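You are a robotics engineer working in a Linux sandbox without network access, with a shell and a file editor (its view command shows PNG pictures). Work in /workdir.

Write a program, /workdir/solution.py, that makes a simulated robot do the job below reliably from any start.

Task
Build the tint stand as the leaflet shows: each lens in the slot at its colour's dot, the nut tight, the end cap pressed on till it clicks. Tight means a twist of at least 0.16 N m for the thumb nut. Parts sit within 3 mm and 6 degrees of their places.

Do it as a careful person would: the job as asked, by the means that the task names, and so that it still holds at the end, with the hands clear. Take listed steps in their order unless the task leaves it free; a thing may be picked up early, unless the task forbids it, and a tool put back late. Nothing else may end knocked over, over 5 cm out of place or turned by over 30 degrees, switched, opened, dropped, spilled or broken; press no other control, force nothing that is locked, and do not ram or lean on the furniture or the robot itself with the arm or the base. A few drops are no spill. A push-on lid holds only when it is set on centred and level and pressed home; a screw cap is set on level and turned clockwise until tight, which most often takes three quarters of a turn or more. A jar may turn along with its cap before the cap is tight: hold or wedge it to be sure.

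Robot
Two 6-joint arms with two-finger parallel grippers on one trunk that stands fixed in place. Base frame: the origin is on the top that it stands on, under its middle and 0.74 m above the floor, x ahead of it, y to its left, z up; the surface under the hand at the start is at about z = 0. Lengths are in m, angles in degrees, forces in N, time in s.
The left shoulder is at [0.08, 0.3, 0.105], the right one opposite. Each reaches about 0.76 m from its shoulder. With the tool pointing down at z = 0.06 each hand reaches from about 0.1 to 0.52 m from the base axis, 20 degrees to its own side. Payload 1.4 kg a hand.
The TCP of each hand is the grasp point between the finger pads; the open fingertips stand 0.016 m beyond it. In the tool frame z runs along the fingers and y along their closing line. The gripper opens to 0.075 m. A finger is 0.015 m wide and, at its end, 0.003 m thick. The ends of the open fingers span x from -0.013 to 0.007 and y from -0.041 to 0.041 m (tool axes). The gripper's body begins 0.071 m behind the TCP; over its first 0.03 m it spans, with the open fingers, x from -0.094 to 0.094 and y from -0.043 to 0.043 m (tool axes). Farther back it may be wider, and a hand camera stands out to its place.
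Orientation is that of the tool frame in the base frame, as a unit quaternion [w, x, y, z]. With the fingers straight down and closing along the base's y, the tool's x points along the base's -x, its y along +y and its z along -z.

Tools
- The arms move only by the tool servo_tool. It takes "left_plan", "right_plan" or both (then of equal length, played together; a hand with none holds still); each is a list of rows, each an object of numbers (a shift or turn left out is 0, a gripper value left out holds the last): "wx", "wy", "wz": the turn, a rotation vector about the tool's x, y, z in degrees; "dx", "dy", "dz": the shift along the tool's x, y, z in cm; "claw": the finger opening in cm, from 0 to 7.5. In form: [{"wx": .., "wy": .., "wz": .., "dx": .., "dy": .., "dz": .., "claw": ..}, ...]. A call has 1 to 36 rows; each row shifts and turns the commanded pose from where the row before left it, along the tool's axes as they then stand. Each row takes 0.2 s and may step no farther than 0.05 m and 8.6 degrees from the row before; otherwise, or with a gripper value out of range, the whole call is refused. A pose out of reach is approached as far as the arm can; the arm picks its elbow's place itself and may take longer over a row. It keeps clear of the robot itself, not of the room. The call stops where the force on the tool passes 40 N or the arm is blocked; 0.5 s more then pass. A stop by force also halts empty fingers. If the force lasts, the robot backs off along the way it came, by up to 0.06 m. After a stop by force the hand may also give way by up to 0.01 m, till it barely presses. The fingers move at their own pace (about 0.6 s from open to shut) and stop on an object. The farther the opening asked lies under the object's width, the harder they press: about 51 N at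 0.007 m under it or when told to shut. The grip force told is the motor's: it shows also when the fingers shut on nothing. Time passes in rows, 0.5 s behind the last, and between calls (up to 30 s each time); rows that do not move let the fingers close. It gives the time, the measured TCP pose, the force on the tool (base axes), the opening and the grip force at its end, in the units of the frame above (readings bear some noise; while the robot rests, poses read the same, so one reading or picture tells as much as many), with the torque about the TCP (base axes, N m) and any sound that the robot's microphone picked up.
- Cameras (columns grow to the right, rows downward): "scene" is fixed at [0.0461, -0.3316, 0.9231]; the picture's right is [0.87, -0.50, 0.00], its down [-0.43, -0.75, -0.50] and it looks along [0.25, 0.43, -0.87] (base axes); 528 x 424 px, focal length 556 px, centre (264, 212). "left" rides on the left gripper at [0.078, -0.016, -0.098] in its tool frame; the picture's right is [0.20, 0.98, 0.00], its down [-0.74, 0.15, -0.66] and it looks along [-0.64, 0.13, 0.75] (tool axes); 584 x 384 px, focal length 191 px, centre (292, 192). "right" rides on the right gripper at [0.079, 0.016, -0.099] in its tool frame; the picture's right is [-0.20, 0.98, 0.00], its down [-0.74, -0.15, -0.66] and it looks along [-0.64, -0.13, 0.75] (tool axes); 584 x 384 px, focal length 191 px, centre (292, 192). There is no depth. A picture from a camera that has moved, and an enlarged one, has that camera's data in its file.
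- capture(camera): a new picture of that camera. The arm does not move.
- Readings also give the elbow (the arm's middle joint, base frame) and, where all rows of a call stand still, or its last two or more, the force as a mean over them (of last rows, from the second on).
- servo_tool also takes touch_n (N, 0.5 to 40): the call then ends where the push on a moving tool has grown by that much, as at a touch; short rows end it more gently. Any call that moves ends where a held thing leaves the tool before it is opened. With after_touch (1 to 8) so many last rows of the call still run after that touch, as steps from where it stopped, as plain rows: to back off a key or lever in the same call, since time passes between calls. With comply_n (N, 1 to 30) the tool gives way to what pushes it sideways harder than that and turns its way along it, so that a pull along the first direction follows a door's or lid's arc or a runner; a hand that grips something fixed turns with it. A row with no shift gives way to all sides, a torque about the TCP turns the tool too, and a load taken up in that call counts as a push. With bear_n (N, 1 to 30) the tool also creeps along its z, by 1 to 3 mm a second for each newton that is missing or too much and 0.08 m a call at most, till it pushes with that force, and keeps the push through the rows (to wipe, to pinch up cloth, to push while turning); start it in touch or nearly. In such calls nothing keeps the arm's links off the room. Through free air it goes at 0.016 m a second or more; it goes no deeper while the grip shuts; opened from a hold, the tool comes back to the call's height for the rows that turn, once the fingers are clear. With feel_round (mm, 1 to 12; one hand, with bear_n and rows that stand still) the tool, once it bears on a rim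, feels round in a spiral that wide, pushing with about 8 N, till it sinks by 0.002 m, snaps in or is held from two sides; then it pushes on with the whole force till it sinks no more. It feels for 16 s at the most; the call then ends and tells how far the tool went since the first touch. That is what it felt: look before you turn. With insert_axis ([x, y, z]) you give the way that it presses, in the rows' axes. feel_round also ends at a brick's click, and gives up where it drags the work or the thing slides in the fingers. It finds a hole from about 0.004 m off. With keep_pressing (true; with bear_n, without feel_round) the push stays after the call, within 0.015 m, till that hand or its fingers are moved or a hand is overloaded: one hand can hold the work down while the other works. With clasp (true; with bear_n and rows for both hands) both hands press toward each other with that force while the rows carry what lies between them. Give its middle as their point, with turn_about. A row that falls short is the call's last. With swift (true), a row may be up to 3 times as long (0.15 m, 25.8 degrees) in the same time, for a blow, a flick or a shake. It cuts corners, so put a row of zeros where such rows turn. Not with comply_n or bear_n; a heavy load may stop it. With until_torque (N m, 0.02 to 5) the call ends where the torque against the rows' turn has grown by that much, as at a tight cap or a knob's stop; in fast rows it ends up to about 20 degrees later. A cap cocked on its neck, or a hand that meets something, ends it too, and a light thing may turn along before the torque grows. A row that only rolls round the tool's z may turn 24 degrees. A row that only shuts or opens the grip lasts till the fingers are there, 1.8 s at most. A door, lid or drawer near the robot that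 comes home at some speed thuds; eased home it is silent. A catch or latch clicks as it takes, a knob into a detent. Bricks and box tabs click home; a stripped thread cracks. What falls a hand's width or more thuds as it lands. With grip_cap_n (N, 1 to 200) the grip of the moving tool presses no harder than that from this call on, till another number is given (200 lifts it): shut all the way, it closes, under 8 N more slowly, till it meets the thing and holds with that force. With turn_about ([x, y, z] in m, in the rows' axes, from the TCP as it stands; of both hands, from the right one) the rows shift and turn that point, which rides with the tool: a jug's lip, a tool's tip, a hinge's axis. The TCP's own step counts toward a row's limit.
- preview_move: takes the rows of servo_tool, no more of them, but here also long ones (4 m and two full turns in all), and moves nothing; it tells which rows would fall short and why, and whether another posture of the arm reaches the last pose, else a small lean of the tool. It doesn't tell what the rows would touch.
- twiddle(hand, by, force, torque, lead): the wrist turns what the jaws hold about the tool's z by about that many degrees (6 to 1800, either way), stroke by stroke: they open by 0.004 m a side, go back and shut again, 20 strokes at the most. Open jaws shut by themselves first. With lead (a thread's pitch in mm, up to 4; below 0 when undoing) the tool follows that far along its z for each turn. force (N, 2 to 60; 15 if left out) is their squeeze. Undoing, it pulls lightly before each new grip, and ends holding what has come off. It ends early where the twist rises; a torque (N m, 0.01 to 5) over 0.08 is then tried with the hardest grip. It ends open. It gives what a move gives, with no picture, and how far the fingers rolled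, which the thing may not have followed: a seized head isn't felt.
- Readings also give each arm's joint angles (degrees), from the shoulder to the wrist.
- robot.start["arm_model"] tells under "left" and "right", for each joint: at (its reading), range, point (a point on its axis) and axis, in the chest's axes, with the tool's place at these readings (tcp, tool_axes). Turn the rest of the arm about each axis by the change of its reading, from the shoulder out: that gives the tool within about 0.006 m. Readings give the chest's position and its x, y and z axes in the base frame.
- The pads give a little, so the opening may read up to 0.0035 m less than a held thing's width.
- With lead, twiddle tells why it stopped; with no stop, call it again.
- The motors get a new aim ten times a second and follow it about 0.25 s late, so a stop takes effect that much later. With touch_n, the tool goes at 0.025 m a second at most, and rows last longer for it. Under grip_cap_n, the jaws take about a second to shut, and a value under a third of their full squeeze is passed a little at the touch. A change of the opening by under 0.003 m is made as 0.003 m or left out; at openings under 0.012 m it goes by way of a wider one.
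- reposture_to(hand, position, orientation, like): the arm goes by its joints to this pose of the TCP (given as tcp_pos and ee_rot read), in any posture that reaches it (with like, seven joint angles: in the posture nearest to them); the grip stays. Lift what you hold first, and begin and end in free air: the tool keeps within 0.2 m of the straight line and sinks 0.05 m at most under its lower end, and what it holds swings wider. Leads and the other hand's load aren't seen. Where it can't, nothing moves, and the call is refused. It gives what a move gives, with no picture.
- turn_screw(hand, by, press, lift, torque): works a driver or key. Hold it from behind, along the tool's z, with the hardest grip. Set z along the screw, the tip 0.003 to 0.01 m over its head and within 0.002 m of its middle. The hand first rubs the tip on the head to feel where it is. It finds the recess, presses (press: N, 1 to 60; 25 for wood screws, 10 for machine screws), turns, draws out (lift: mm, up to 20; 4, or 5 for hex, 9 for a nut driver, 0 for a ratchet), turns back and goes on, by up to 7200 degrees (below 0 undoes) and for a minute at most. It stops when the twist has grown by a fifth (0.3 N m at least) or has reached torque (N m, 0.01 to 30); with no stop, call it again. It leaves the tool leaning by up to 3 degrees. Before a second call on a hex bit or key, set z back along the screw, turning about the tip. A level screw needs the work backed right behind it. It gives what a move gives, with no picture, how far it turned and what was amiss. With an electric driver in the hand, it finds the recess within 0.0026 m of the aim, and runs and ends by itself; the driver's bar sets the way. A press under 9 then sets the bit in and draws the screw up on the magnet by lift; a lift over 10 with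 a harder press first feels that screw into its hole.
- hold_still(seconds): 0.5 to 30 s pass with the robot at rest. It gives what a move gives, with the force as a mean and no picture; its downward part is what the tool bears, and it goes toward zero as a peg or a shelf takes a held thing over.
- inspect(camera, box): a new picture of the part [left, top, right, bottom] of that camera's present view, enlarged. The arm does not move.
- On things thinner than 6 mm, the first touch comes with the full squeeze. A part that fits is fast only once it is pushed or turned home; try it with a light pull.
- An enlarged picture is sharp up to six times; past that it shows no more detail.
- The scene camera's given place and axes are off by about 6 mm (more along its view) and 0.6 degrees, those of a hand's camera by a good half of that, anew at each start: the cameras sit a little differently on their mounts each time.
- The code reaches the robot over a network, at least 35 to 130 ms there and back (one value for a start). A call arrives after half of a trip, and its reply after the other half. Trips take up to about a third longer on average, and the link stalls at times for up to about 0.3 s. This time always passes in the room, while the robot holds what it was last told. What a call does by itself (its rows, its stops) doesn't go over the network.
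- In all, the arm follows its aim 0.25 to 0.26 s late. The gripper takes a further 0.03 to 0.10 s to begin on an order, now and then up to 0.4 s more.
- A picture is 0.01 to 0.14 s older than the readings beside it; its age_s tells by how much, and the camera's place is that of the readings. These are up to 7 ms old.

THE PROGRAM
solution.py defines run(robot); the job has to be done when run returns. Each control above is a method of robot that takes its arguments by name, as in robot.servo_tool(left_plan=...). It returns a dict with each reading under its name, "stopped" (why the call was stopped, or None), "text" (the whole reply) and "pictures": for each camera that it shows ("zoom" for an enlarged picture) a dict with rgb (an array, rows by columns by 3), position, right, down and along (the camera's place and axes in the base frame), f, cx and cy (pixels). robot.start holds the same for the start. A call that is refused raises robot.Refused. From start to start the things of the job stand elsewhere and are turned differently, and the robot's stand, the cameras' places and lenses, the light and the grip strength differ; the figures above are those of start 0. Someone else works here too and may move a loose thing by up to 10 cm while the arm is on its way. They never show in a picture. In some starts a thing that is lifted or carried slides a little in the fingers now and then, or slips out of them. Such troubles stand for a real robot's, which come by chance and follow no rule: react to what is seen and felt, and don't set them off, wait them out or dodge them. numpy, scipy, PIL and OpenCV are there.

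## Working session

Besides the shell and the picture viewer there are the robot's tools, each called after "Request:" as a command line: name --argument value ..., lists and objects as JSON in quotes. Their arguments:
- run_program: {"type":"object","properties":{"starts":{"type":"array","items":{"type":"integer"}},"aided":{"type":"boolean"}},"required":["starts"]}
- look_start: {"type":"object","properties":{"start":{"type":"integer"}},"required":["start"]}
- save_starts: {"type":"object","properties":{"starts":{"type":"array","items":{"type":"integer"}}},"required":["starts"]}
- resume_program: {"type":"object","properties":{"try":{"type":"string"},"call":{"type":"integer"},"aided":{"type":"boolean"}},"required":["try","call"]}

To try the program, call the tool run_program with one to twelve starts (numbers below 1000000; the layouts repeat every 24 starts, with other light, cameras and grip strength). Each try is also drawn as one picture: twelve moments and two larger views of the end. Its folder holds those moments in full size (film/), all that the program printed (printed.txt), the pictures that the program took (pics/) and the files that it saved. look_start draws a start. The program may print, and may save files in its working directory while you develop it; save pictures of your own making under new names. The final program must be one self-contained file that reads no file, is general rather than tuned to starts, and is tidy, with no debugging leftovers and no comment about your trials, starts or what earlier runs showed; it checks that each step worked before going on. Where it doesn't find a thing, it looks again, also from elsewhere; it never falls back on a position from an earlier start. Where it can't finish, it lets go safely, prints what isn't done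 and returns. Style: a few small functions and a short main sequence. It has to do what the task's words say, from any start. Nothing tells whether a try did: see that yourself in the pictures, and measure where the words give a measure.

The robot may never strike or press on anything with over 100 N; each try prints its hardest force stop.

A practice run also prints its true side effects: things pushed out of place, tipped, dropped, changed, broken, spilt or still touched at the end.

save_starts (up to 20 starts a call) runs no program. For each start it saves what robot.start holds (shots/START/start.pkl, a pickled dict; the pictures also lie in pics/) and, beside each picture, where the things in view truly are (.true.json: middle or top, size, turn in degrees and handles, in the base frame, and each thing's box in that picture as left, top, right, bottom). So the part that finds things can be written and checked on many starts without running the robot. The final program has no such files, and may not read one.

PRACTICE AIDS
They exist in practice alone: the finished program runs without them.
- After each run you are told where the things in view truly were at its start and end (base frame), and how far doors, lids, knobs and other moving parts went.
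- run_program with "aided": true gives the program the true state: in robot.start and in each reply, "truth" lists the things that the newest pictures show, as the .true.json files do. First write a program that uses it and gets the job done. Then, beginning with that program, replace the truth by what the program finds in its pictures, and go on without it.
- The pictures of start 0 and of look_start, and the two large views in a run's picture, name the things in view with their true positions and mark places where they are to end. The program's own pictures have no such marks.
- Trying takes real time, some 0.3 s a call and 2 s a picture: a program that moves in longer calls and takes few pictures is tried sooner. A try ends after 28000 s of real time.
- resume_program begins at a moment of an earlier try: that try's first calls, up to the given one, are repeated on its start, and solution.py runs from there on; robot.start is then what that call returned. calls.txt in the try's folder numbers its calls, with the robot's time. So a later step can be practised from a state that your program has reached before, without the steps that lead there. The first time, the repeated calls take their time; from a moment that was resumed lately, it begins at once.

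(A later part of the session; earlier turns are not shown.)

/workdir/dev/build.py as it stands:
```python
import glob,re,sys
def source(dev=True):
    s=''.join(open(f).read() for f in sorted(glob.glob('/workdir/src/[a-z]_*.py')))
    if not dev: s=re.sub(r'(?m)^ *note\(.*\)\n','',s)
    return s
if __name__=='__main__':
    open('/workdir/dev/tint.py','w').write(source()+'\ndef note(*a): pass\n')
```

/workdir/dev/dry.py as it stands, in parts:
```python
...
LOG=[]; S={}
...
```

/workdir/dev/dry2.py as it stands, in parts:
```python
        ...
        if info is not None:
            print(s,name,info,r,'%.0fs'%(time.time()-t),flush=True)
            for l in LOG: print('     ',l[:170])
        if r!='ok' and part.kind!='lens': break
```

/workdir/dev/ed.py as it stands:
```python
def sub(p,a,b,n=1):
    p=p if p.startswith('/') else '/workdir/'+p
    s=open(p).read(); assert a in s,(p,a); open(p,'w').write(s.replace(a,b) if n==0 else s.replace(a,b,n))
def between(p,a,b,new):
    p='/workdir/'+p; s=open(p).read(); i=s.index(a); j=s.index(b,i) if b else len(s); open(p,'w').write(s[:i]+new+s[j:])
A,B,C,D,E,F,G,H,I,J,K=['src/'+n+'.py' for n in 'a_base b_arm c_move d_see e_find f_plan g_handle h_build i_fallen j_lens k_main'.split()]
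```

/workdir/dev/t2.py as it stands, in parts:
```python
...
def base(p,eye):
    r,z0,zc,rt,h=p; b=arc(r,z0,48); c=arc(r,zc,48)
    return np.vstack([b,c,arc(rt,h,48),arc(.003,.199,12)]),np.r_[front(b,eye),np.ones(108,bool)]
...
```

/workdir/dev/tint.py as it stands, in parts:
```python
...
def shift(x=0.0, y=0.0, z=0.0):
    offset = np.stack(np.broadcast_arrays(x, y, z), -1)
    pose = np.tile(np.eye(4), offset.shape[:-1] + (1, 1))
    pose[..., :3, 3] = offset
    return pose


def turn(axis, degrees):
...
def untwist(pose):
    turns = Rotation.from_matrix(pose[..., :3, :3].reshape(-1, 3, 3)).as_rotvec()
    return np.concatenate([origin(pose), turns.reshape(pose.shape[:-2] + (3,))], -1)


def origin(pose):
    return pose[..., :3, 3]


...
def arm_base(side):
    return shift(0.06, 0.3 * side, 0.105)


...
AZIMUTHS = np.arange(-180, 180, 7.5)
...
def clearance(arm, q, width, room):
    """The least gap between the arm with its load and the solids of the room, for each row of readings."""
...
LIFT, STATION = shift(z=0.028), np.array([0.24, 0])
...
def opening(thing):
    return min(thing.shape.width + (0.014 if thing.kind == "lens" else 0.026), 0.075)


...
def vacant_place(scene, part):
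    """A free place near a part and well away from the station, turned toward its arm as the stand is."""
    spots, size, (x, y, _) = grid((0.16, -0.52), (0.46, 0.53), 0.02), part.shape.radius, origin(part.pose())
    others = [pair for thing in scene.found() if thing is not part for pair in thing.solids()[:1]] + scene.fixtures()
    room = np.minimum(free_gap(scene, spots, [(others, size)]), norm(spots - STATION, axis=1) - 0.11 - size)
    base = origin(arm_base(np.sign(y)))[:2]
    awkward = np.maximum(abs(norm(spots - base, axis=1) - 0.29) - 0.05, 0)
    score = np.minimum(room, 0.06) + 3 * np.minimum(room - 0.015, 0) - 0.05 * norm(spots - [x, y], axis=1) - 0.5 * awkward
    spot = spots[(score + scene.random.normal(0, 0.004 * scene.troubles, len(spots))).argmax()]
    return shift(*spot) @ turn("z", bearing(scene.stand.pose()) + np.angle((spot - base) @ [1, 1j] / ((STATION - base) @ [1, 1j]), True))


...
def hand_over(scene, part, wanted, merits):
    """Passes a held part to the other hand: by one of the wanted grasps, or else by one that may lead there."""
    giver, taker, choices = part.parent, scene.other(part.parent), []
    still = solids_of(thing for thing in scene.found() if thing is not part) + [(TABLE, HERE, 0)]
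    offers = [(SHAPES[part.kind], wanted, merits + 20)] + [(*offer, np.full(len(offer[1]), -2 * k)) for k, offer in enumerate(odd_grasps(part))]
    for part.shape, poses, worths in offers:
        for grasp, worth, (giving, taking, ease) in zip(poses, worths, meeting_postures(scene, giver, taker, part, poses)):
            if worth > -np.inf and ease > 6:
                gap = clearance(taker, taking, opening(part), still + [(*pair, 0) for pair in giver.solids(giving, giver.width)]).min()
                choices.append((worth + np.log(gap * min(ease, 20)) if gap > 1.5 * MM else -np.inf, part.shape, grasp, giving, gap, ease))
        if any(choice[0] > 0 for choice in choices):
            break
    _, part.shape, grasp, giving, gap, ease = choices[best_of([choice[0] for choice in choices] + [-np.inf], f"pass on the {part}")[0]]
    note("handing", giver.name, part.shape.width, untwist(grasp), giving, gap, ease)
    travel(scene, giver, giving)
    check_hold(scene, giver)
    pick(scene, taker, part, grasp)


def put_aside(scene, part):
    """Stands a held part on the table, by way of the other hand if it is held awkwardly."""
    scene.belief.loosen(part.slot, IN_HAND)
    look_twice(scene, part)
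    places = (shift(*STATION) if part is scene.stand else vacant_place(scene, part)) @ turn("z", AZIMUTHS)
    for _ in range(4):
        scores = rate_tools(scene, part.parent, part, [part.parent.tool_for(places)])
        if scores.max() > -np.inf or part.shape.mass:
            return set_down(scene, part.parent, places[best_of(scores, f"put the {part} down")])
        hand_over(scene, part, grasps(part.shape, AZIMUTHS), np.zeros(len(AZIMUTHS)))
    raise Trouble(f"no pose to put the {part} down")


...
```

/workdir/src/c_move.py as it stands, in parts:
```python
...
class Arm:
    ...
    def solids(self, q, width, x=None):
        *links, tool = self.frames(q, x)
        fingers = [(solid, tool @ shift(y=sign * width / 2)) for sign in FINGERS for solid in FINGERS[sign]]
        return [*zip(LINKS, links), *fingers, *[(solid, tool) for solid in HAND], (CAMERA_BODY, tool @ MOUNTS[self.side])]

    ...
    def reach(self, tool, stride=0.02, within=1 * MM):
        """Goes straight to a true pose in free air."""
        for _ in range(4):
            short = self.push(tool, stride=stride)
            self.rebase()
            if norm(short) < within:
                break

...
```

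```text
      anyhow [np.float64(-3.2), np.float64(-inf), np.float64(-inf), np.float64(-inf)] [-0.001  0.011  0.028  1.412 -0.815  0.815]
      handing left 0.004 [-0.002  0.     0.052  0.     2.897  0.   ] [-34.157 -10.935 100.743  49.439 -14.944  98.915] 0.008476779375479897 16.895649682886415
0 spacer (np.float64(0.308), np.float64(-0.094), 90) ok 39s
      anyhow [np.float64(-3.6), np.float64(-3.0)] [-0.011 -0.003  0.014 -0.206  1.561  0.206]
      handing right 0.022 [ 0.005  0.001  0.026  2.963  0.39  -0.739] [ 37.063 -21.402 122.381   4.161  30.475  61.427] 0.007617550839000811 51.55887863672879
      handing left 0.022 [-0.003  0.011  0.01   1.399 -1.074  1.399] [-63.802 -28.264 124.563   8.227  58.931  48.267] 0.014577649731465428 29.068631890117068
      handing right 0.022 [ 0.001 -0.005  0.026 -2.215  1.7    0.552] [ 15.287 -14.716 111.411  30.87   48.697 -77.589] 0.0076181341854380915 35.999608667795115
      handing left 0.022 [ 0.011  0.003  0.01   0.206 -1.561  0.206] [-70.137 -18.454 143.79  -54.711  45.355  15.238] 0.014575572312535374 25.774026790949534
      !! trouble no pose to put the spacer down
      handing right 0.022 [-0.005 -0.001  0.026 -0.347  2.633  0.086] [ 17.916   4.175  95.522  50.872  58.36  -88.085] 0.007617722751183497 29.64035200341612
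      handing left 0.022 [ 0.003 -0.011  0.01  -1.014 -1.322 -1.014] [-66.961 -17.858 111.737  25.53   60.657  59.101] 0.014576935699210845 24.9567199582864
      handing right 0.022 [-0.001  0.005  0.026  1.658  2.161 -0.413] [ 28.937 -18.782 116.252  21.044  37.51  -85.314] 0.007618641579381234 27.495299142493792
      handing left 0.022 [-0.011 -0.003  0.01  -2.082 -0.274 -2.082] [-70.439  -7.959 111.123  11.292  62.881  51.352] 0.01457698091734531 23.814434893153503
      !! trouble cannot free the hands
      handing right 0.022 [ 0.009  0.002  0.005  0.148 -1.128  0.233] [ 19.181 -15.079 127.06  -25.1    62.98   26.083] 0.008883887773358655 25.019855189308863
      handing left 0.022 [-0.005 -0.001  0.026 -0.347  2.633  0.086] [-23.643   0.44   95.948  32.502 -56.33   82.876] 0.009172446875254252 30.866700684351486
0 brown (array([ 0.432, -0.179,  0.016]), np.True_) ok 1s
      anyhow [np.float64(-inf), np.float64(-inf), np.float64(-3.3), np.float64(-inf)] [-0.001  0.011  0.028  1.482 -0.614  0.614]
      handing right 0.004 [ 0.011 -0.     0.047 -2.799  0.     1.426] [ 22.558  -1.843  98.392  38.477  42.532 -80.701] 0.0088779807863349 37.298593354663154
0 brown (array([0.437, 0.276, 0.002]), np.False_) ok 1s
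      anyhow [np.float64(-3.6), np.float64(-inf), np.float64(-inf), np.float64(-inf)] [-0.001  0.011  0.028  1.482 -0.614  0.614]
      handing left 0.004 [ 0.011 -0.     0.047 -2.799  0.     1.426] [-31.963  -2.214  86.761  67.163 -42.753  93.92 ] 0.008879031352938056 20.230168751716064
0 grey (array([0.444, 0.261, 0.002]), np.False_) ok 10s
      anyhow [np.float64(-3.2), np.float64(-inf), np.float64(-inf), np.float64(-inf)] [ 0.001  0.011  0.028  0.914 -1.584  1.584]
      handing left 0.004 [-0.005  0.     0.051  0.     2.653  0.   ] [-25.269  -4.837 108.923   6.702 -37.473  77.654] 0.009245747067720404 39.803326126909695
0 spacer (np.float64(0.137), np.float64(-0.138), 90) ok 4s
      anyhow [np.float64(-3.0), np.float64(-2.4)] [-0.01   0.     0.019  0.     2.007  0.   ]
      handing right 0.022 [ 0.011  0.     0.009  1.688  0.    -2.65 ] [ 25.105 -30.019 125.488  13.453  60.306  66.262] 0.009279548274943462 20.420025150567653
      handing left 0.022 [-0.005  0.     0.026  0.     2.653  0.   ] [-40.466  -9.453 130.903 -38.3   -46.562 -40.403] 0.009172421126110726 40.55665112000067
0 drum (np.float64(0.462), np.float64(0.149), 90) FAIL cannot free the hands 96s
      anyhow [np.float64(-2.3), np.float64(-3.6)] [-0.011  0.003  0.008  2.082 -0.274  2.082]
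      handing left 0.038 [-0.001 -0.005  0.024 -1.658  2.161  0.413] [-28.811  -0.902  86.166  52.019 -28.8    88.224] 0.009724658073435751 29.23319097215044
      handing right 0.038 [-0.011  0.003  0.008  2.082 -0.274  2.082] [ 72.288 -16.651 107.285  24.101 -59.946 -47.502] 0.021642390528547547 22.034355053423425
      handing left 0.038 [ 0.005 -0.001  0.024 -2.963  0.39   0.739] [-25.385  -4.637 113.603   0.239 -54.448  84.49 ] 0.0076172810098057145 32.748879627238246
      handing right 0.038 [-0.003 -0.011  0.008 -1.399 -1.074 -1.399] [ 68.408 -20.557 114.526  17.421 -49.581 -53.939] 0.021643493386867694 21.161510378447787
      !! trouble no free way for the right arm
      handing left 0.038 [ 0.005 -0.001  0.024 -2.963  0.39   0.739] [-22.689   9.543  82.746  50.477 -59.318  89.359] 0.009722269569779396 27.222220557982176
      handing right 0.038 [-0.003 -0.011  0.008 -1.399 -1.074 -1.399] [ 62.804 -26.442 133.497 -22.934 -42.147 -33.705] 0.02164402934981599 27.426794471615565
      handing left 0.038 [-0.005  0.001  0.024  0.347  2.633 -0.086] [-27.22   11.69   77.852  64.412 -51.714  49.614] 0.009719146756951406 21.586665353488186
      handing right 0.038 [ 0.003  0.011  0.008  1.014 -1.322  1.014] [ 61.938 -27.376 141.254 -30.022 -37.837 -42.892] 0.021644252964105784 21.11291935760279
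      !! trouble cannot free the hands
      handing left 0.038 [-0.005  0.001  0.024  0.347  2.633 -0.086] [-26.334 -12.742 112.661  34.804 -33.448  90.85 ] 0.009724289219233389 26.607174447624715
      handing right 0.038 [ 0.003  0.011  0.008  1.014 -1.322  1.014] [ 63.147 -26.508 147.469 -43.253 -41.315 -35.311] 0.021643464021964293 26.569437540590002
      handing left 0.038 [-0.005  0.001  0.024  0.347  2.633 -0.086] [-20.852  -5.924  94.012  49.072 -44.642  88.203] 0.00972380938695232 29.254444471051002
      handing right 0.038 [ 0.003  0.011  0.008  1.014 -1.322  1.014] [ 62.91  -10.762 117.997 -25.912 -54.179 -12.147] 0.021642530917135874 24.786481139466247
      !! trouble cannot free the hands
      handing left 0.038 [ 0.005 -0.001  0.024 -2.963  0.39   0.739] [-34.027  26.672  55.464  63.771 -51.53   36.503] 0.009719331431227881 17.829406308938744
      !! trouble cannot free the hands
      handing left 0.038 [-0.005  0.001  0.024  0.347  2.633 -0.086] [-18.853   8.925  86.289  56.67  -41.025  88.685] 0.009725145647542545 28.773050705347714
      handing right 0.038 [ 0.002  0.009  0.003  0.737 -0.961  1.158] [ 73.949 -40.015 150.281 -36.54  -46.768 -19.198] 0.021245879895248 22.40745656282526
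      !! trouble cannot free the hands
      handing left 0.038 [-0.001 -0.005  0.024 -1.658  2.161  0.413] [-21.175  14.806  85.98   47.095 -57.363  83.952] 0.009171383718891625 29.833768309758362
      handing right 0.038 [-0.011  0.003  0.008  2.082 -0.274  2.082] [ 46.05  -31.066 149.583 -53.542  -0.601   0.648] 0.021641113020101202 24.149519836208597
      handing left 0.038 [-0.001 -0.005  0.024 -1.658  2.161  0.413] [-21.795   2.409  93.174  39.147 -46.225  86.697] 0.009724096971484315 30.76084946855765
      handing right 0.038 [-0.011  0.003  0.008  2.082 -0.274  2.082] [ 66.912 -20.18  111.446  16.101 -50.183 -43.472] 0.021642614302868256 20.903053164283463
      !! trouble cannot free the hands
      handing left 0.038 [-0.001 -0.005  0.024 -1.658  2.161  0.413] [-17.961   5.369  88.875  53.65  -47.823  74.997] 0.009723999920983755 26.98979429824989
      handing right 0.038 [-0.011  0.003  0.008  2.082 -0.274  2.082] [ 66.501 -14.842 117.704  22.35  -60.766 -62.212] 0.021644838159892956 26.29921354301441
2 blue (array([0.304, 0.588, 0.002]), np.False_) ok 1s
      anyhow [np.float64(-3.2), np.float64(-inf), np.float64(-inf), np.float64(-inf)] [-0.001  0.011  0.028  1.412 -0.815  0.815]
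      handing left 0.004 [ 0.005 -0.     0.051 -3.048  0.     0.76 ] [-30.499  15.456  89.951  61.287 -53.5    80.741] 0.009241399213790556 23.917177444111772
2 green (array([0.529, 0.39 , 0.002]), np.False_) ok 7s
      anyhow [np.float64(-4.4), np.float64(-inf), np.float64(-inf), np.float64(-inf)] [-0.001  0.011  0.028  1.412 -0.815  0.815]
      handing left 0.004 [ 0.007 -0.     0.05  -2.996  0.     0.945] [-26.548  13.77   87.854  65.713 -56.152  74.249] 0.010305807995616853 20.560928011655662
2 yellow (array([0.299, 0.448, 0.002]), np.False_) ok 5s
      anyhow [np.float64(-3.2), np.float64(-inf), np.float64(-inf), np.float64(-inf)] [-0.001  0.011  0.031  1.482  0.614 -0.614]
      handing left 0.042 [ 0.001 -0.011  0.031 -0.729  1.76   1.76 ] [-30.566 -24.88  136.738 -28.065 -65.267 -79.049] 0.013191322741741233 22.733172684873338
      handing right 0.042 [ 0.001  0.011  0.028  0.729 -1.76   1.76 ] [31.989 -8.439 97.633 29.989 66.232 48.585] 0.013192150204048198 20.30207688219629
      handing left 0.004 [-0.008  0.     0.049  0.     2.409  0.   ] [-33.061 -10.235  96.769  33.451 -27.753  70.31 ] 0.007130182521896997 43.69099935224935
2 spacer (np.float64(0.315), np.float64(0.157), 90) FAIL cannot free the hands 96s
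      anyhow [np.float64(-2.5), np.float64(-inf)] [-0.011 -0.     0.01  -2.221 -0.    -2.221]
      handing left 0.022 [ 0.005  0.     0.026  3.048  0.    -0.76 ] [-18.762 -15.056 120.672  23.959 -55.507  81.475] 0.007615790905297191 32.49279449037628
      handing right 0.022 [ 0.    -0.011  0.01  -1.209 -1.209 -1.209] [ 72.158 -32.959 138.962 -25.197 -54.555 -30.191] 0.014574214004356975 23.744697825572857
      handing left 0.022 [-0.     0.005  0.026  1.948  1.948 -0.486] [-31.073   4.242  90.816  40.199 -54.515  81.123] 0.007615146455763525 33.485282995600656
      handing right 0.022 [ 0.011  0.     0.01  -0.    -1.571 -0.   ] [ 66.675 -17.208 123.121  -4.843 -51.81  -39.324] 0.014573545036328808 25.58821736609464
      !! trouble no pose to put the spacer down
      handing left 0.022 [-0.005  0.     0.026  0.     2.653  0.   ] [-27.072  -6.907 117.073   7.143 -44.206  88.162] 0.007616387189301727 28.121904300834544
      handing right 0.022 [ 0.     0.011  0.01   1.209 -1.209  1.209] [ 75.244 -31.256 129.581 -19.214 -66.056 -22.028] 0.01457458538461789 21.943970168959353
      !! trouble cannot free the hands
      handing left 0.022 [-0.    -0.005  0.026 -1.948  1.948  0.486] [-16.95  -14.116 112.232  40.11  -47.73   84.814] 0.007615296259539388 31.470235098703427
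      !! trouble cannot free the hands
      handing left 0.022 [-0.    -0.005  0.026 -1.948  1.948  0.486] [-27.384  -3.852 111.832  18.855 -48.294  82.596] 0.007615534956406153 28.700330183920585
      handing right 0.022 [-0.011 -0.     0.01  -2.221 -0.    -2.221] [ 73.037 -25.683 126.646 -18.031 -66.407 -13.786] 0.014575584144458247 21.59309459137053
      !! trouble cannot free the hands
      handing left 0.022 [ 0.005  0.     0.026  3.048  0.    -0.76 ] [-28.194  15.358  75.531  55.495 -51.346  76.54 ] 0.007615521825539839 32.50471374262649
      handing right 0.022 [ 0.    -0.011  0.01  -1.209 -1.209 -1.209] [ 67.49  -26.181 150.184 -62.437 -32.655 -17.457] 0.014574108420975007 22.043625858057652
      handing left 0.022 [-0.     0.005  0.026  1.948  1.948 -0.486] [-24.115   4.75   84.727  41.647 -53.739  72.009] 0.007616622793076019 34.26087013790646
      handing right 0.022 [ 0.011  0.     0.01  -0.    -1.571 -0.   ] [ 72.595 -34.114 131.595  -7.22  -66.601 -36.492] 0.014574054296543647 21.399172209642785
      !! trouble cannot free the hands
      handing left 0.022 [-0.005  0.     0.026  0.     2.653  0.   ] [-25.958   1.929  95.56   49.625 -45.641  86.603] 0.007614763541595254 29.680377274804627
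      handing right 0.022 [ 0.     0.011  0.01   1.209 -1.209  1.209] [ 66.583 -23.633 133.521 -20.102 -43.368 -44.724] 0.014572740306723168 21.221749135342975
      handing left 0.022 [-0.    -0.005  0.026 -1.948  1.948  0.486] [-22.822 -10.698 108.315  37.179 -48.374  82.867] 0.0076157844988783184 33.41640479400472
      handing right 0.022 [-0.011 -0.     0.01  -2.221 -0.    -2.221] [ 72.819 -31.301 143.696 -23.531 -63.176 -41.499] 0.014572493037683692 24.82358235386291
      !! trouble cannot free the hands
      handing left 0.022 [ 0.005  0.     0.026  3.048  0.    -0.76 ] [-25.854 -11.696 116.6    35.301 -50.836  79.63 ] 0.007614696858666955 33.05904093979069
      handing right 0.022 [ 0.    -0.011  0.01  -1.209 -1.209 -1.209] [ 68.673 -10.888 116.316   2.401 -55.644 -40.235] 0.014573645723235877 21.951075624887835
1 green (array([0.462, 0.123, 0.016]), np.True_) ok 2s
      anyhow [np.float64(-3.5), np.float64(-inf), np.float64(-4.1), np.float64(-inf)] [-0.001  0.011  0.028  1.482 -0.614  0.614]
      handing left 0.004 [-0.002  0.     0.052  0.     2.897  0.   ] [-22.764  11.045  92.454  47.532 -57.741 100.967] 0.0040155031637618506 16.363173431579597
1 yellow (array([ 0.448, -0.33 ,  0.016]), np.True_) ok 3s
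      anyhow [np.float64(-inf), np.float64(-inf), np.float64(-3.4), np.float64(-inf)] [-0.001  0.011  0.031  1.322  1.014 -1.014]
      handing right 0.004 [-0.007  0.     0.05   0.     2.531  0.   ] [ 52.759 -17.236  98.609  44.315  32.452  90.599] 0.005644276026458769 18.885858806453783
1 orange (array([ 0.436, -0.012,  0.002]), np.False_) ok 9s
      anyhow [np.float64(-3.8), np.float64(-inf), np.float64(-3.8), np.float64(-inf)] [ 0.001  0.011  0.032  1.532 -1.273  0.797]
      handing right 0.042 [-0.002 -0.011  0.032 -1.09  -1.98  -1.71 ] [ 31.686 -10.914 142.245 -64.706  35.192 -55.09 ] 0.013739021826184552 22.53010456780028
      handing left 0.004 [-0.011  0.     0.047  0.     2.199  0.   ] [-49.953  -5.484  89.745  54.851 -13.67   90.282] 0.004168942385583109 27.048355041424244
1 red (array([ 0.445, -0.376,  0.016]), np.True_) ok 16s
      anyhow [np.float64(-inf), np.float64(-inf), np.float64(-3.3), np.float64(-inf)] [ 0.001  0.011  0.028  0.914 -1.584  1.584]
< truncated lines 123-181 >
...16324 33.27685748894733
      handing left 0.022 [ 0.008 -0.005  0.005 -0.297 -1.107 -0.466] [-65.11  -26.362 130.762 -12.323  35.955  53.098] 0.013138158181156 22.747133709310432
      !! trouble no pose to put the spacer down
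      handing right 0.022 [-0.004  0.003  0.026  0.69   2.574 -0.172] [ 20.371  -2.165  91.274  60.423  52.797 -80.798] 0.00917132241007454 26.61395105257597
      handing left 0.022 [ 0.008  0.008  0.01   0.614 -1.482  0.614] [ -64.862   -0.282   88.202   51.942   20.163 -102.255] 0.008141390625739153 15.744665239510184
      handing right 0.022 [-0.004 -0.004  0.026 -1.025  2.475  0.256] [ 21.278  -3.233 107.5    21.696  52.509 -80.25 ] 0.007616899968280715 35.4487970611525
      handing left 0.022 [ 0.007 -0.007  0.005 -0.444 -1.073 -0.698] [-33.376  -9.373 135.675 -60.174 -23.545  24.787] 0.01376039046198575 19.44854002021134
      !! trouble cannot free the hands
      handing right 0.022 [-0.004  0.004  0.026  1.025  2.475 -0.256] [ 19.178  -2.115  97.405  30.258  58.834 -87.469] 0.00917285132532382 29.123769958506976
      handing left 0.022 [ 0.004  0.006  0.003  0.51   0.294 -2.045] [ -1.119 -10.778 112.726  63.018 -65.207  96.839] 0.01028969754311166 20.49174898762324
      handing right 0.022 [-0.003 -0.004  0.026 -1.349  2.337  0.336] [ 22.287 -21.067 143.189 -65.587  63.898  -5.766] 0.009808458573640703 22.41334957002239
      LIMIT right [126.   66.9  24.  -16.6  12.7  83.7] spacer
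      LIMIT right [140.5  69.6  24.  -16.4  10.4  44. ] spacer
      handing left 0.022 [ 0.005  0.008  0.005  0.591 -1.024  0.928] [-37.968 -13.304 137.722 -52.286 -34.513 -65.406] 0.00943784012410745 34.111975661794126
      !! trouble cannot free the hands
      handing right 0.022 [-0.003 -0.004  0.026 -1.349  2.337  0.336] [ 29.754   9.041  95.699  17.639  60.741 -88.48 ] 0.009172069741352883 27.21597646350243
      handing left 0.022 [ 0.008 -0.005  0.005 -0.297 -1.107 -0.466] [-65.857 -23.105 148.737 -51.751  32.183  29.248] 0.014180936732782458 23.37753126576777
      handing right 0.022 [-0.004  0.003  0.026  0.69   2.574 -0.172] [ 28.105  -7.435  99.929  48.208  53.283 -83.651] 0.009171522073763306 26.26699685403858
      handing left 0.022 [-0.006 -0.01   0.01  -1.584 -0.914 -1.584] [-70.044 -14.163 125.214 -41.525  54.028  17.049] 0.014581031525295031 21.568232085207384
      !! trouble cannot free the hands
      handing right 0.022 [ 0.006  0.01   0.01   0.815 -1.412  0.815] [ 17.191 -20.186 135.351 -15.242  68.3   -43.185] 0.009279416140827671 16.38791759132718
      !! trouble cannot free the hands
      handing right 0.022 [ 0.005  0.008  0.019  1.97   1.137 -1.255] [ 20.363  12.346  98.103  42.329  72.597 -86.735] 0.008881758904626277 15.36077010661505
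      !! trouble cannot free the hands
      handing right 0.022 [ 0.004  0.006  0.021  2.208  1.275 -0.983] [ 20.856  15.521  75.261  65.12   39.837 -96.484] 0.008710154545358867 21.515559142460532
3 blue (array([0.532, 0.371, 0.002]), np.False_) ok 2s
      anyhow [np.float64(-3.7), np.float64(-inf), np.float64(-inf), np.float64(-inf)] [ 0.001  0.011  0.032  1.532 -1.273  0.797]
      handing left 0.004 [ 0.005 -0.     0.051 -3.048  0.     0.76 ] [-29.787  -7.098 107.923  49.8   -34.456  49.376] 0.009067234141117046 23.68503801571984
      LIMIT right [53.6 75.9 66.  -2.5 23.7 62.5] blue
      LIMIT right [72.7 75.8 66.  -2.7 67.7 63. ] blue
3 orange (array([0.286, 0.287, 0.002]), np.False_) ok 1s
      anyhow [np.float64(-3.7), np.float64(-inf), np.float64(-inf), np.float64(-inf)] [-0.001  0.011  0.028  1.482 -0.614  0.614]
      handing left 0.004 [ 0.008 -0.     0.049 -2.933  0.     1.126] [-33.209  20.259  76.82   69.807 -55.61   69.559] 0.007124100500897821 16.618874637541865
      LIMIT right [61.9 75.8 66.  -2.6 40.3 45.1] orange
      LIMIT right [95.  68.7 43.8 -2.7 67.7 63. ] orange
3 red (array([ 0.556, -0.45 ,  0.002]), np.False_) ok 2s
      anyhow [np.float64(-inf), np.float64(-inf), np.float64(-3.7), np.float64(-inf)] [ 0.002  0.011  0.032  1.603 -0.882  0.355]
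      LIMIT right [131.6  71.8  37.2  -2.4  67.8  63.5] red
      handing right 0.004 [ 0.005  0.     0.051 -0.    -2.897 -0.   ] [ 39.253  -3.739  90.157  52.91   19.372 -39.902] 0.004138880143880071 23.884062195422203
      LIMIT right [111.6  75.8  64.7  -2.7  66.9  63. ] red
3 spacer (np.float64(0.3000045158162465), np.float64(0.31999994095563367), 90) ok 3s
      LIMIT right [143.   75.8  66.   -2.7  67.7  63. ] spacer
      anyhow [np.float64(-2.4), np.float64(-inf)] [-0.01   0.     0.019  0.     2.007  0.   ]
      handing left 0.022 [ 0.011  0.     0.009  1.688  0.    -2.65 ] [-32.588 -14.516 145.876 -54.602 -62.304 -66.433] 0.009281784877595654 23.870006961502938
      LIMIT right [123.5  53.2  37.   -2.3  23.9  24.8] spacer
      handing right 0.022 [-0.005  0.     0.026  0.     2.653  0.   ] [ 38.258 -14.712 116.183   0.203  51.316  58.107] 0.009173430853534514 36.34482910507314
      LIMIT right [121.   67.5  59.1  -2.7  26.3  52.2] spacer
      LIMIT right [143.   75.8  66.   -2.7  67.7  63. ] spacer
3 brown (array([0.401, 0.265, 0.016]), np.True_) ok 1s
      anyhow [np.float64(-3.2), np.float64(-inf), np.float64(-inf), np.float64(-inf)] [ 0.     0.011  0.028  1.209 -1.209  1.209]
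      handing left 0.004 [ 0.008 -0.     0.049 -2.933  0.     1.126] [-34.526   1.196  92.251  62.927 -33.47   34.804] 0.012744385544339477 22.988910169692957
      LIMIT right [53.6 75.  49.5 -2.4 33.5 29.1] brown
      LIMIT right [94.1 72.  60.2 -2.7 63.7 63. ] brown
3 grey (array([0.397, 0.177, 0.002]), np.False_) ok 10s
      anyhow [np.float64(-3.2), np.float64(-inf), np.float64(-6.1), np.float64(-inf)] [-0.001  0.011  0.028  1.482 -0.614  0.614]
      handing left 0.004 [ 0.005  0.     0.051 -0.    -2.897 -0.   ] [-26.756  -2.362  99.463  54.047 -47.57   92.486] 0.008937883212354607 25.51395068325361
      LIMIT right [65.3 71.7 66.  -2.6 28.1 44.7] grey
      LIMIT right [65.3 71.7 62.  -2.7 28.1 10.9] grey
      LIMIT right [72.6 75.8 66.  -2.7 67.7 10. ] grey
3 grey (array([ 0.501, -0.242,  0.016]), np.True_) ok 1s
      anyhow [np.float64(-inf), np.float64(-inf), np.float64(-3.4), np.float64(-inf)] [-0.001  0.011  0.028  1.482 -0.614  0.614]
      LIMIT right [142.5  69.1  29.1  -2.6  67.7  63.4] grey
      handing right 0.004 [ 0.005  0.     0.051 -0.    -2.897 -0.   ] [ 38.521   2.256  97.793  29.161  46.922 -47.108] 0.008933359868370839 21.888798853191844
      LIMIT right [114.4  75.8  66.   -2.7  37.9  63. ] grey
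3 spacer (np.float64(0.375), np.float64(-0.477), 90) ok 12s
      LIMIT right [143.   75.8  66.   -2.7  67.7  63. ] spacer
      anyhow [np.float64(-inf), np.float64(-2.2)] [-0.011 -0.     0.01  -2.221 -0.    -2.221]
      LIMIT right [117.6  76.   54.1  -2.6  67.8  63.3] spacer
      handing right 0.022 [ 0.005  0.     0.026  3.048  0.    -0.76 ] [ 28.653   8.249  94.462  31.305  47.237 -85.399] 0.007612942984685417 32.071722181414955
      LIMIT right [127.   75.8  66.   -2.7  36.2  42.3] spacer
      handing left 0.022 [ 0.     0.011  0.01   1.209 -1.209  1.209] [-71.641 -22.67  121.317  27.85   64.255  67.641] 0.014584646126130005 23.74486542455925
      LIMIT right [117.4  75.9  62.2  -2.5  35.6  40.8] spacer
      !! trouble no free way for the left arm
      handing right 0.022 [-0.    -0.005  0.026 -1.948  1.948  0.486] [ 28.271   8.262  82.229  29.064  57.013 -82.07 ] 0.007616596970415641 30.648322169162583
      LIMIT right [128.3  75.8  56.7  -2.7  24.5  47.6] spacer
      LIMIT right [143.   75.8  66.   -2.7  67.7  63. ] spacer
      LIMIT right [143.   75.8  66.   -2.7  67.7  63. ] spacer
3 drum (np.float64(0.203), np.float64(0.334), 90) ok 3s
      LIMIT right [143.   75.8  66.   -2.7  67.7  63. ] drum
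      anyhow [np.float64(-2.2), np.float64(-inf)] [-0.01   0.     0.017  0.     2.007  0.   ]
      handing left 0.038 [ 0.011  0.     0.007  1.688  0.    -2.65 ] [-24.221 -38.008 142.632  -9.785 -62.415 -66.983] 0.009281709077461519 24.621055713771533
      LIMIT right [113.1  65.6  32.1  -2.1  24.6  57.6] drum
      handing right 0.038 [-0.005  0.     0.024  0.     2.653  0.   ] [ 36.043 -14.672 108.895  16.451  47.776  71.994] 0.009172638243321436 39.88554721662936
      LIMIT right [123.   69.   66.   -2.7  30.9  36.6] drum
      LIMIT right [143.   75.8  66.   -2.7  67.7  63. ] drum
3 nut (np.float64(0.405), np.float64(-0.171), 90) FAIL cannot free the hands 63s
      LIMIT right [143.   75.8  66.   -2.7  67.7  63. ] nut
      anyhow [np.float64(-inf), np.float64(-2.4)] [-0.011  0.003  0.01   0.206  1.561 -0.206]
      LIMIT right [112.6  76.6  66.3  -1.7  68.5  63.3] nut
      handing right 0.0282 [ 0.005 -0.001  0.022 -2.963  0.39   0.739] [ 45.132 -22.992 120.364   7.856  27.913  52.071] 0.007617412776343423 49.716717041883086
      LIMIT right [111.9  55.9  55.1  -2.7  52.   61.8] nut
      handing left 0.0282 [ 0.002  0.009  0.001  0.737 -0.961  1.158] [-53.881 -27.959 140.787 -22.478  23.435  50.307] 0.016924120451072607 24.128418051273435
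      LIMIT right [125.2  75.8  63.6  -2.6  37.9  37.1] nut
      handing right 0.0282 [-0.001 -0.005  0.022 -1.658  2.161  0.413] [ 29.65  -10.372 117.126  -1.244  52.651 -85.757] 0.009172857893233907 24.994966661363122
      LIMIT right [128.9  72.   58.3  -2.7  25.8  41.1] nut
      handing left 0.0282 [ 0.011 -0.003  0.006 -0.206 -1.561 -0.206] [-65.641 -18.701 126.758  -8.158  38.368  50.013] 0.01732122438049428 20.657273403427766
      LIMIT right [125.   75.8  66.   -2.6  53.   31.3] nut
      !! trouble no pose to put the nut down
      handing right 0.0282 [-0.005  0.001  0.022  0.347  2.633 -0.086] [ 17.854 -11.11  108.051  28.123  48.656 -77.667] 0.0076155543283053595 39.00540954348045
      LIMIT right [140.6  74.9  66.   -2.7  32.   53. ] nut
      handing left 0.0282 [-0.003 -0.011  0.006 -1.399 -1.074 -1.399] [-56.676  -4.187  95.308  38.263  36.641  56.48 ] 0.017321378804827058 21.117629588615785
      LIMIT right [130.5  75.8  62.2  -2.6  25.7  36.6] nut
      handing right 0.0282 [ 0.001  0.005  0.022  2.215  1.7   -0.552] [ 31.299   7.41   78.661  46.204  41.912 -71.384] 0.007614858761445793 33.823046967589875
      LIMIT right [124.1  75.8  50.8  -2.7  41.4  54.9] nut
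      handing left 0.0282 [-0.009  0.002  0.001  1.566 -0.206  2.457] [-58.198 -23.401 135.015 -23.593  23.407  43.201] 0.016922596267925978 25.754313846742264
      LIMIT right [131.1  75.8  66.   -2.5  34.8  37.2] nut
      LIMIT right [121.9  75.8  66.   -2.7  40.7  26.3] nut
      !! trouble cannot free the hands
      handing right 0.0282 [ 0.005 -0.001  0.022 -2.963  0.39   0.739] [ 35.309  10.828  97.6    -8.371  50.745 -89.277] 0.00917331996689947 28.136395413188126
      LIMIT right [120.3  75.8  66.   -2.7  30.   33.1] nut
      handing left 0.0282 [ 0.003  0.011  0.006  1.014 -1.322  1.014] [-75.392 -20.66  139.548 -47.208  57.7    16.928] 0.01731783901990427 30.299678175675403
      LIMIT right [118.5  72.3  66.   -2.5  53.   38.3] nut
      LIMIT right [111.4  75.8  66.   -2.7  58.6  33.5] nut
      !! trouble cannot free the hands
      handing right 0.0282 [-0.001 -0.005  0.022 -1.658  2.161  0.413] [ 27.83   -0.798 106.585   2.428  53.93  -79.075] 0.007617305243094486 33.73171274051809
      LIMIT right [129.4  75.8  66.   -2.7  25.9  47.5] nut
      handing left 0.0282 [ 0.011 -0.003  0.006 -0.206 -1.561 -0.206] [-69.25  -18.431 128.959  -3.676  50.576  49.083] 0.017321853537520922 26.36321398326656
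      LIMIT right [125.8  75.8  66.1  -2.5  41.7  35.7] nut
      handing right 0.0282 [-0.005  0.001  0.022  0.347  2.633 -0.086] [ 12.965  -3.268 104.752  38.536  55.428 -71.612] 0.007613957930597563 32.23360643882094
      LIMIT right [143.   75.8  66.   -2.7  28.   63. ] nut
      handing left 0.0282 [-0.003 -0.011  0.006 -1.399 -1.074 -1.399] [-69.377  -6.095 106.273   2.872  50.723  29.223] 0.01731803561516604 21.526782802685346
      LIMIT right [139.4  75.8  66.1  -2.5  24.5  35.3] nut
      LIMIT right [128.7  75.8  63.7  -2.7  32.8  22. ] nut
      !! trouble cannot free the hands
      handing right 0.0282 [ 0.001  0.005  0.022  2.215  1.7   -0.552] [ 30.439  20.039  84.258  49.65   56.501 -60.213] 0.007612657488886415 31.160708835869876
      LIMIT right [125.3  75.8  53.5  -2.7  29.6  63. ] nut
      handing left 0.0282 [-0.011  0.003  0.006  2.082 -0.274  2.082] [-59.728 -35.125 142.407 -16.602  45.221  44.747] 0.017320901424549305 23.578397925066795
      LIMIT right [110.1  75.9  50.4  -2.5  59.   32.7] nut
      handing right 0.0282 [ 0.005 -0.001  0.022 -2.963  0.39   0.739] [ 29.488  10.04   80.774  45.05   48.139 -86.033] 0.007614261554793766 31.438053743439923
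      LIMIT right [126.3  75.8  52.3  -2.7  35.5  42.2] nut
      handing left 0.0282 [ 0.003  0.011  0.006  1.014 -1.322  1.014] [-76.521 -15.834 138.347 -43.158  60.882  19.115] 0.01731848770259272 27.118130092443344
      LIMIT right [125.   70.2  66.1  -2.5  42.9  39.6] nut
      LIMIT right [116.2  75.5  63.3  -2.7  49.8  32.5] nut
      !! trouble cannot free the hands
      handing right 0.0282 [-0.001 -0.005  0.022 -1.658  2.161  0.413] [ 20.065  -8.122 109.459  28.241  49.223 -73.171] 0.007614422372065788 34.227507706035965
      LIMIT right [138.   75.8  66.   -2.7  32.4  57.9] nut
      handing left 0.0282 [ 0.011 -0.003  0.006 -0.206 -1.561 -0.206] [-67.298  -9.707 109.194  21.94   49.566  53.551] 0.01732132296015756 24.112816406020244
      LIMIT right [131.5  75.8  66.   -2.5  28.6  38.6] nut
      handing right 0.0282 [-0.005  0.001  0.022  0.347  2.633 -0.086] [ 20.698  -3.892  92.877  46.581  42.608 -76.143] 0.007614208427319215 34.5080520785981
      LIMIT right [136.1  75.8  63.6  -2.7  40.3  52.3] nut
      handing left 0.0282 [-0.003 -0.011  0.006 -1.399 -1.074 -1.399] [-61.33   -2.279 106.385  -0.304  43.922  31.416] 0.017318949155463625 25.119517078623915
      LIMIT right [138.9  75.8  66.   -2.5  25.1  40. ] nut
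      LIMIT right [130.   75.8  66.   -2.7  31.3  27.2] nut
      !! trouble cannot free the hands
      handing right 0.0282 [ 0.001  0.005  0.022  2.215  1.7   -0.552] [ 19.79   -7.912 113.03   25.72   46.048 -84.938] 0.007613163100746283 32.5329992364873
      LIMIT right [137.8  75.8  66.   -2.7  35.9  44.7] nut
      handing left 0.0282 [-0.011  0.003  0.006  2.082 -0.274  2.082] [-77.515 -11.783 106.664  20.228  62.043  48.179] 0.01731913338794146 24.10711923510793
      LIMIT right [131.3  75.8  66.1  -2.5  29.8  38.2] nut
      handing right 0.0282 [ 0.005 -0.001  0.022 -2.963  0.39   0.739] [ 17.271   6.758  83.606  48.163  55.592 -81.555] 0.007615057853107618 32.069671571826916
      LIMIT right [139.6  75.8  52.7  -2.7  28.   51.2] nut
      handing left 0.0282 [ 0.003  0.011  0.006  1.014 -1.322  1.014] [-78.156  -8.267 135.912 -51.988  59.379   7.575] 0.017317354497893327 28.62076972253896
      LIMIT right [133.5  62.1  52.7  -2.4  33.8  38.7] nut
      LIMIT right [122.2  68.3  50.1  -2.7  43.5  30. ] nut
```

```bash
cd /workdir && cat > tmp.py <<'EOF'
import sys; sys.path.insert(0,'dev')
from ed import *
sub(G,"""    base = origin(arm_base(np.sign(y)))[:2]
""","""    base = origin(arm_base(part.parent.side if part.parent in scene.arms else np.sign(y)))[:2]
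""")
sub(G,"    awkward = np.maximum(abs(norm(spots - base, axis=1) - 0.29) - 0.05, 0)\n","    awkward = np.maximum(abs(norm(spots - base, axis=1) - 0.29) - 0.05, 0) + (spots[:, 1] * base[1] < 0)\n")
sub(I,"""    places = (shift(*STATION) if part is scene.stand else vacant_place(scene, part)) @ turn("z", AZIMUTHS)
    for _ in range(4):
""","""    for _ in range(4):
        places = (shift(*STATION) if part is scene.stand else vacant_place(scene, part)) @ turn("z", AZIMUTHS)
""")
sub(I,"""                gap = clearance(taker, taking, opening(part), still + [(*pair, 0) for pair in giver.solids(giving, giver.width)]).min()
""","""                room = still + [(*pair, 0) for pair in giver.solids(giving, giver.width)]
                gap = min(*clearance(taker, taking, opening(part), room), *clearance(taker, taking[:1], part.shape.width, room))
""")
sub(I,"part.shape, grasp, giving, gap, ease))","part.shape, grasp, giving))")
sub(I,"_, part.shape, grasp, giving, gap, ease = ","_, part.shape, grasp, giving = ")
sub(I,"untwist(grasp), giving, gap, ease)","untwist(grasp), giving, max(c[0] for c in choices))")
sub('dev/dry2.py',"""            print(s,name,info,r,'%.0fs'%(time.time()-t),flush=True)
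            for l in LOG: print('     ',l[:170])""","""            print(s,name,info[-1],r,'%.0fs'%(time.time()-t),[l[8:19].split()[0][0]+l[-30:].split()[-1][:4] if l[0]=='h' else l[11:] for l in LOG if l[0] in 'h!'][:7],flush=True)""")
EOF
python3 tmp.py && python3 dev/build.py && cd dev && (timeout 560 python3 dry2.py 0 2 4 > ../o1.txt 2>&1 & timeout 560 python3 dry2.py 1 5 6 > ../o2.txt 2>&1; wait); cat ../o1.txt ../o2.txt | cut -c1-200
```

```text
0 teal False ok 2s ['l14.2']
0 yellow False ok 10s ['r17.3', 'no free way for the left arm']
0 pink True ok 1s ['l14.6']
0 purple False ok 1s ['r17.1']
0 orange True ok 12s ['l15.4']
0 spacer 90 FAIL cannot free the hands 22s ['no pose to pass on the spacer', 'cannot free the hands', 'cannot free the hands', 'cannot free the hands', 'cannot free the hands', 'cannot free the hands'
2 blue False ok 1s ['l17.2']
2 green False ok 6s ['l16.1']
2 yellow False ok 14s ['l-1.3', 'r-1.3', 'l-1.3', 'r-1.3', 'no pose to seat the yellow lens', 'l-1.3', 'r13.1']
2 spacer 90 ok 3s ['l17.0']
2 grey False ok 32s ['r-1.3', 'l-1.3', 'r-1.3', 'l-1.3', 'no pose to seat the grey lens', 'r-1.3', 'l-1.3']
2 grey True ok 35s ['r-1.3', 'l14.0', 'no free way for the right arm', 'no free way for the right arm', 'no free way for the right arm']
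2 spacer 90 FAIL cannot free the hands 20s ['no pose to pass on the spacer', 'cannot free the hands', 'cannot free the hands', 'cannot free the hands', 'cannot free the hands', 'cannot free the hands'
4 yellow False ok 1s ['r15.0']
4 purple True ok 2s ['r17.5']
4 spacer 90 FAIL cannot free the hands 19s ['no pose to pass on the spacer', 'cannot free the hands', 'cannot free the hands', 'cannot free the hands', 'cannot free the hands', 'cannot free the hands'
1 green True ok 2s ['l13.9']
1 yellow True ok 3s ['r16.4']
1 orange False ok 9s ['r-1.8', 'l15.1']
1 red True ok 15s ['r17.2', 'no free way for the left arm']
1 spacer 90 ok 2s ['r16.9']
1 brown True ok 1s ['l14.1']
1 brown True ok 1s ['r15.9']
1 grey True ok 1s ['l14.9']
1 spacer 90 FAIL cannot free the hands 21s ['no pose to pass on the spacer', 'cannot free the hands', 'cannot free the hands', 'cannot free the hands', 'cannot free the hands', 'cannot free the hands'
5 yellow True ok 5s ['r17.4']
5 pink False ok 1s ['l17.2']
5 purple False ok 2s ['r17.8']
5 spacer 90 FAIL cannot free the hands 20s ['no pose to pass on the spacer', 'cannot free the hands', 'cannot free the hands', 'cannot free the hands', 'cannot free the hands', 'cannot free the hands'
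6 teal True ok 2s ['r16.1']
6 green False ok 8s ['l-1.3', 'r-1.3', 'l-1.3', 'r15.5', 'no pose to seat the green lens']
6 pink True ok 2s ['l17.5']
6 orange True ok 3s ['r-1.3', 'l13.3']
6 red False ok 5s ['r13.9']
6 spacer 90 FAIL cannot free the hands 19s ['no pose to pass on the spacer', 'cannot free the hands', 'cannot free the hands', 'cannot free the hands', 'cannot free the hands', 'cannot free the hands'
```

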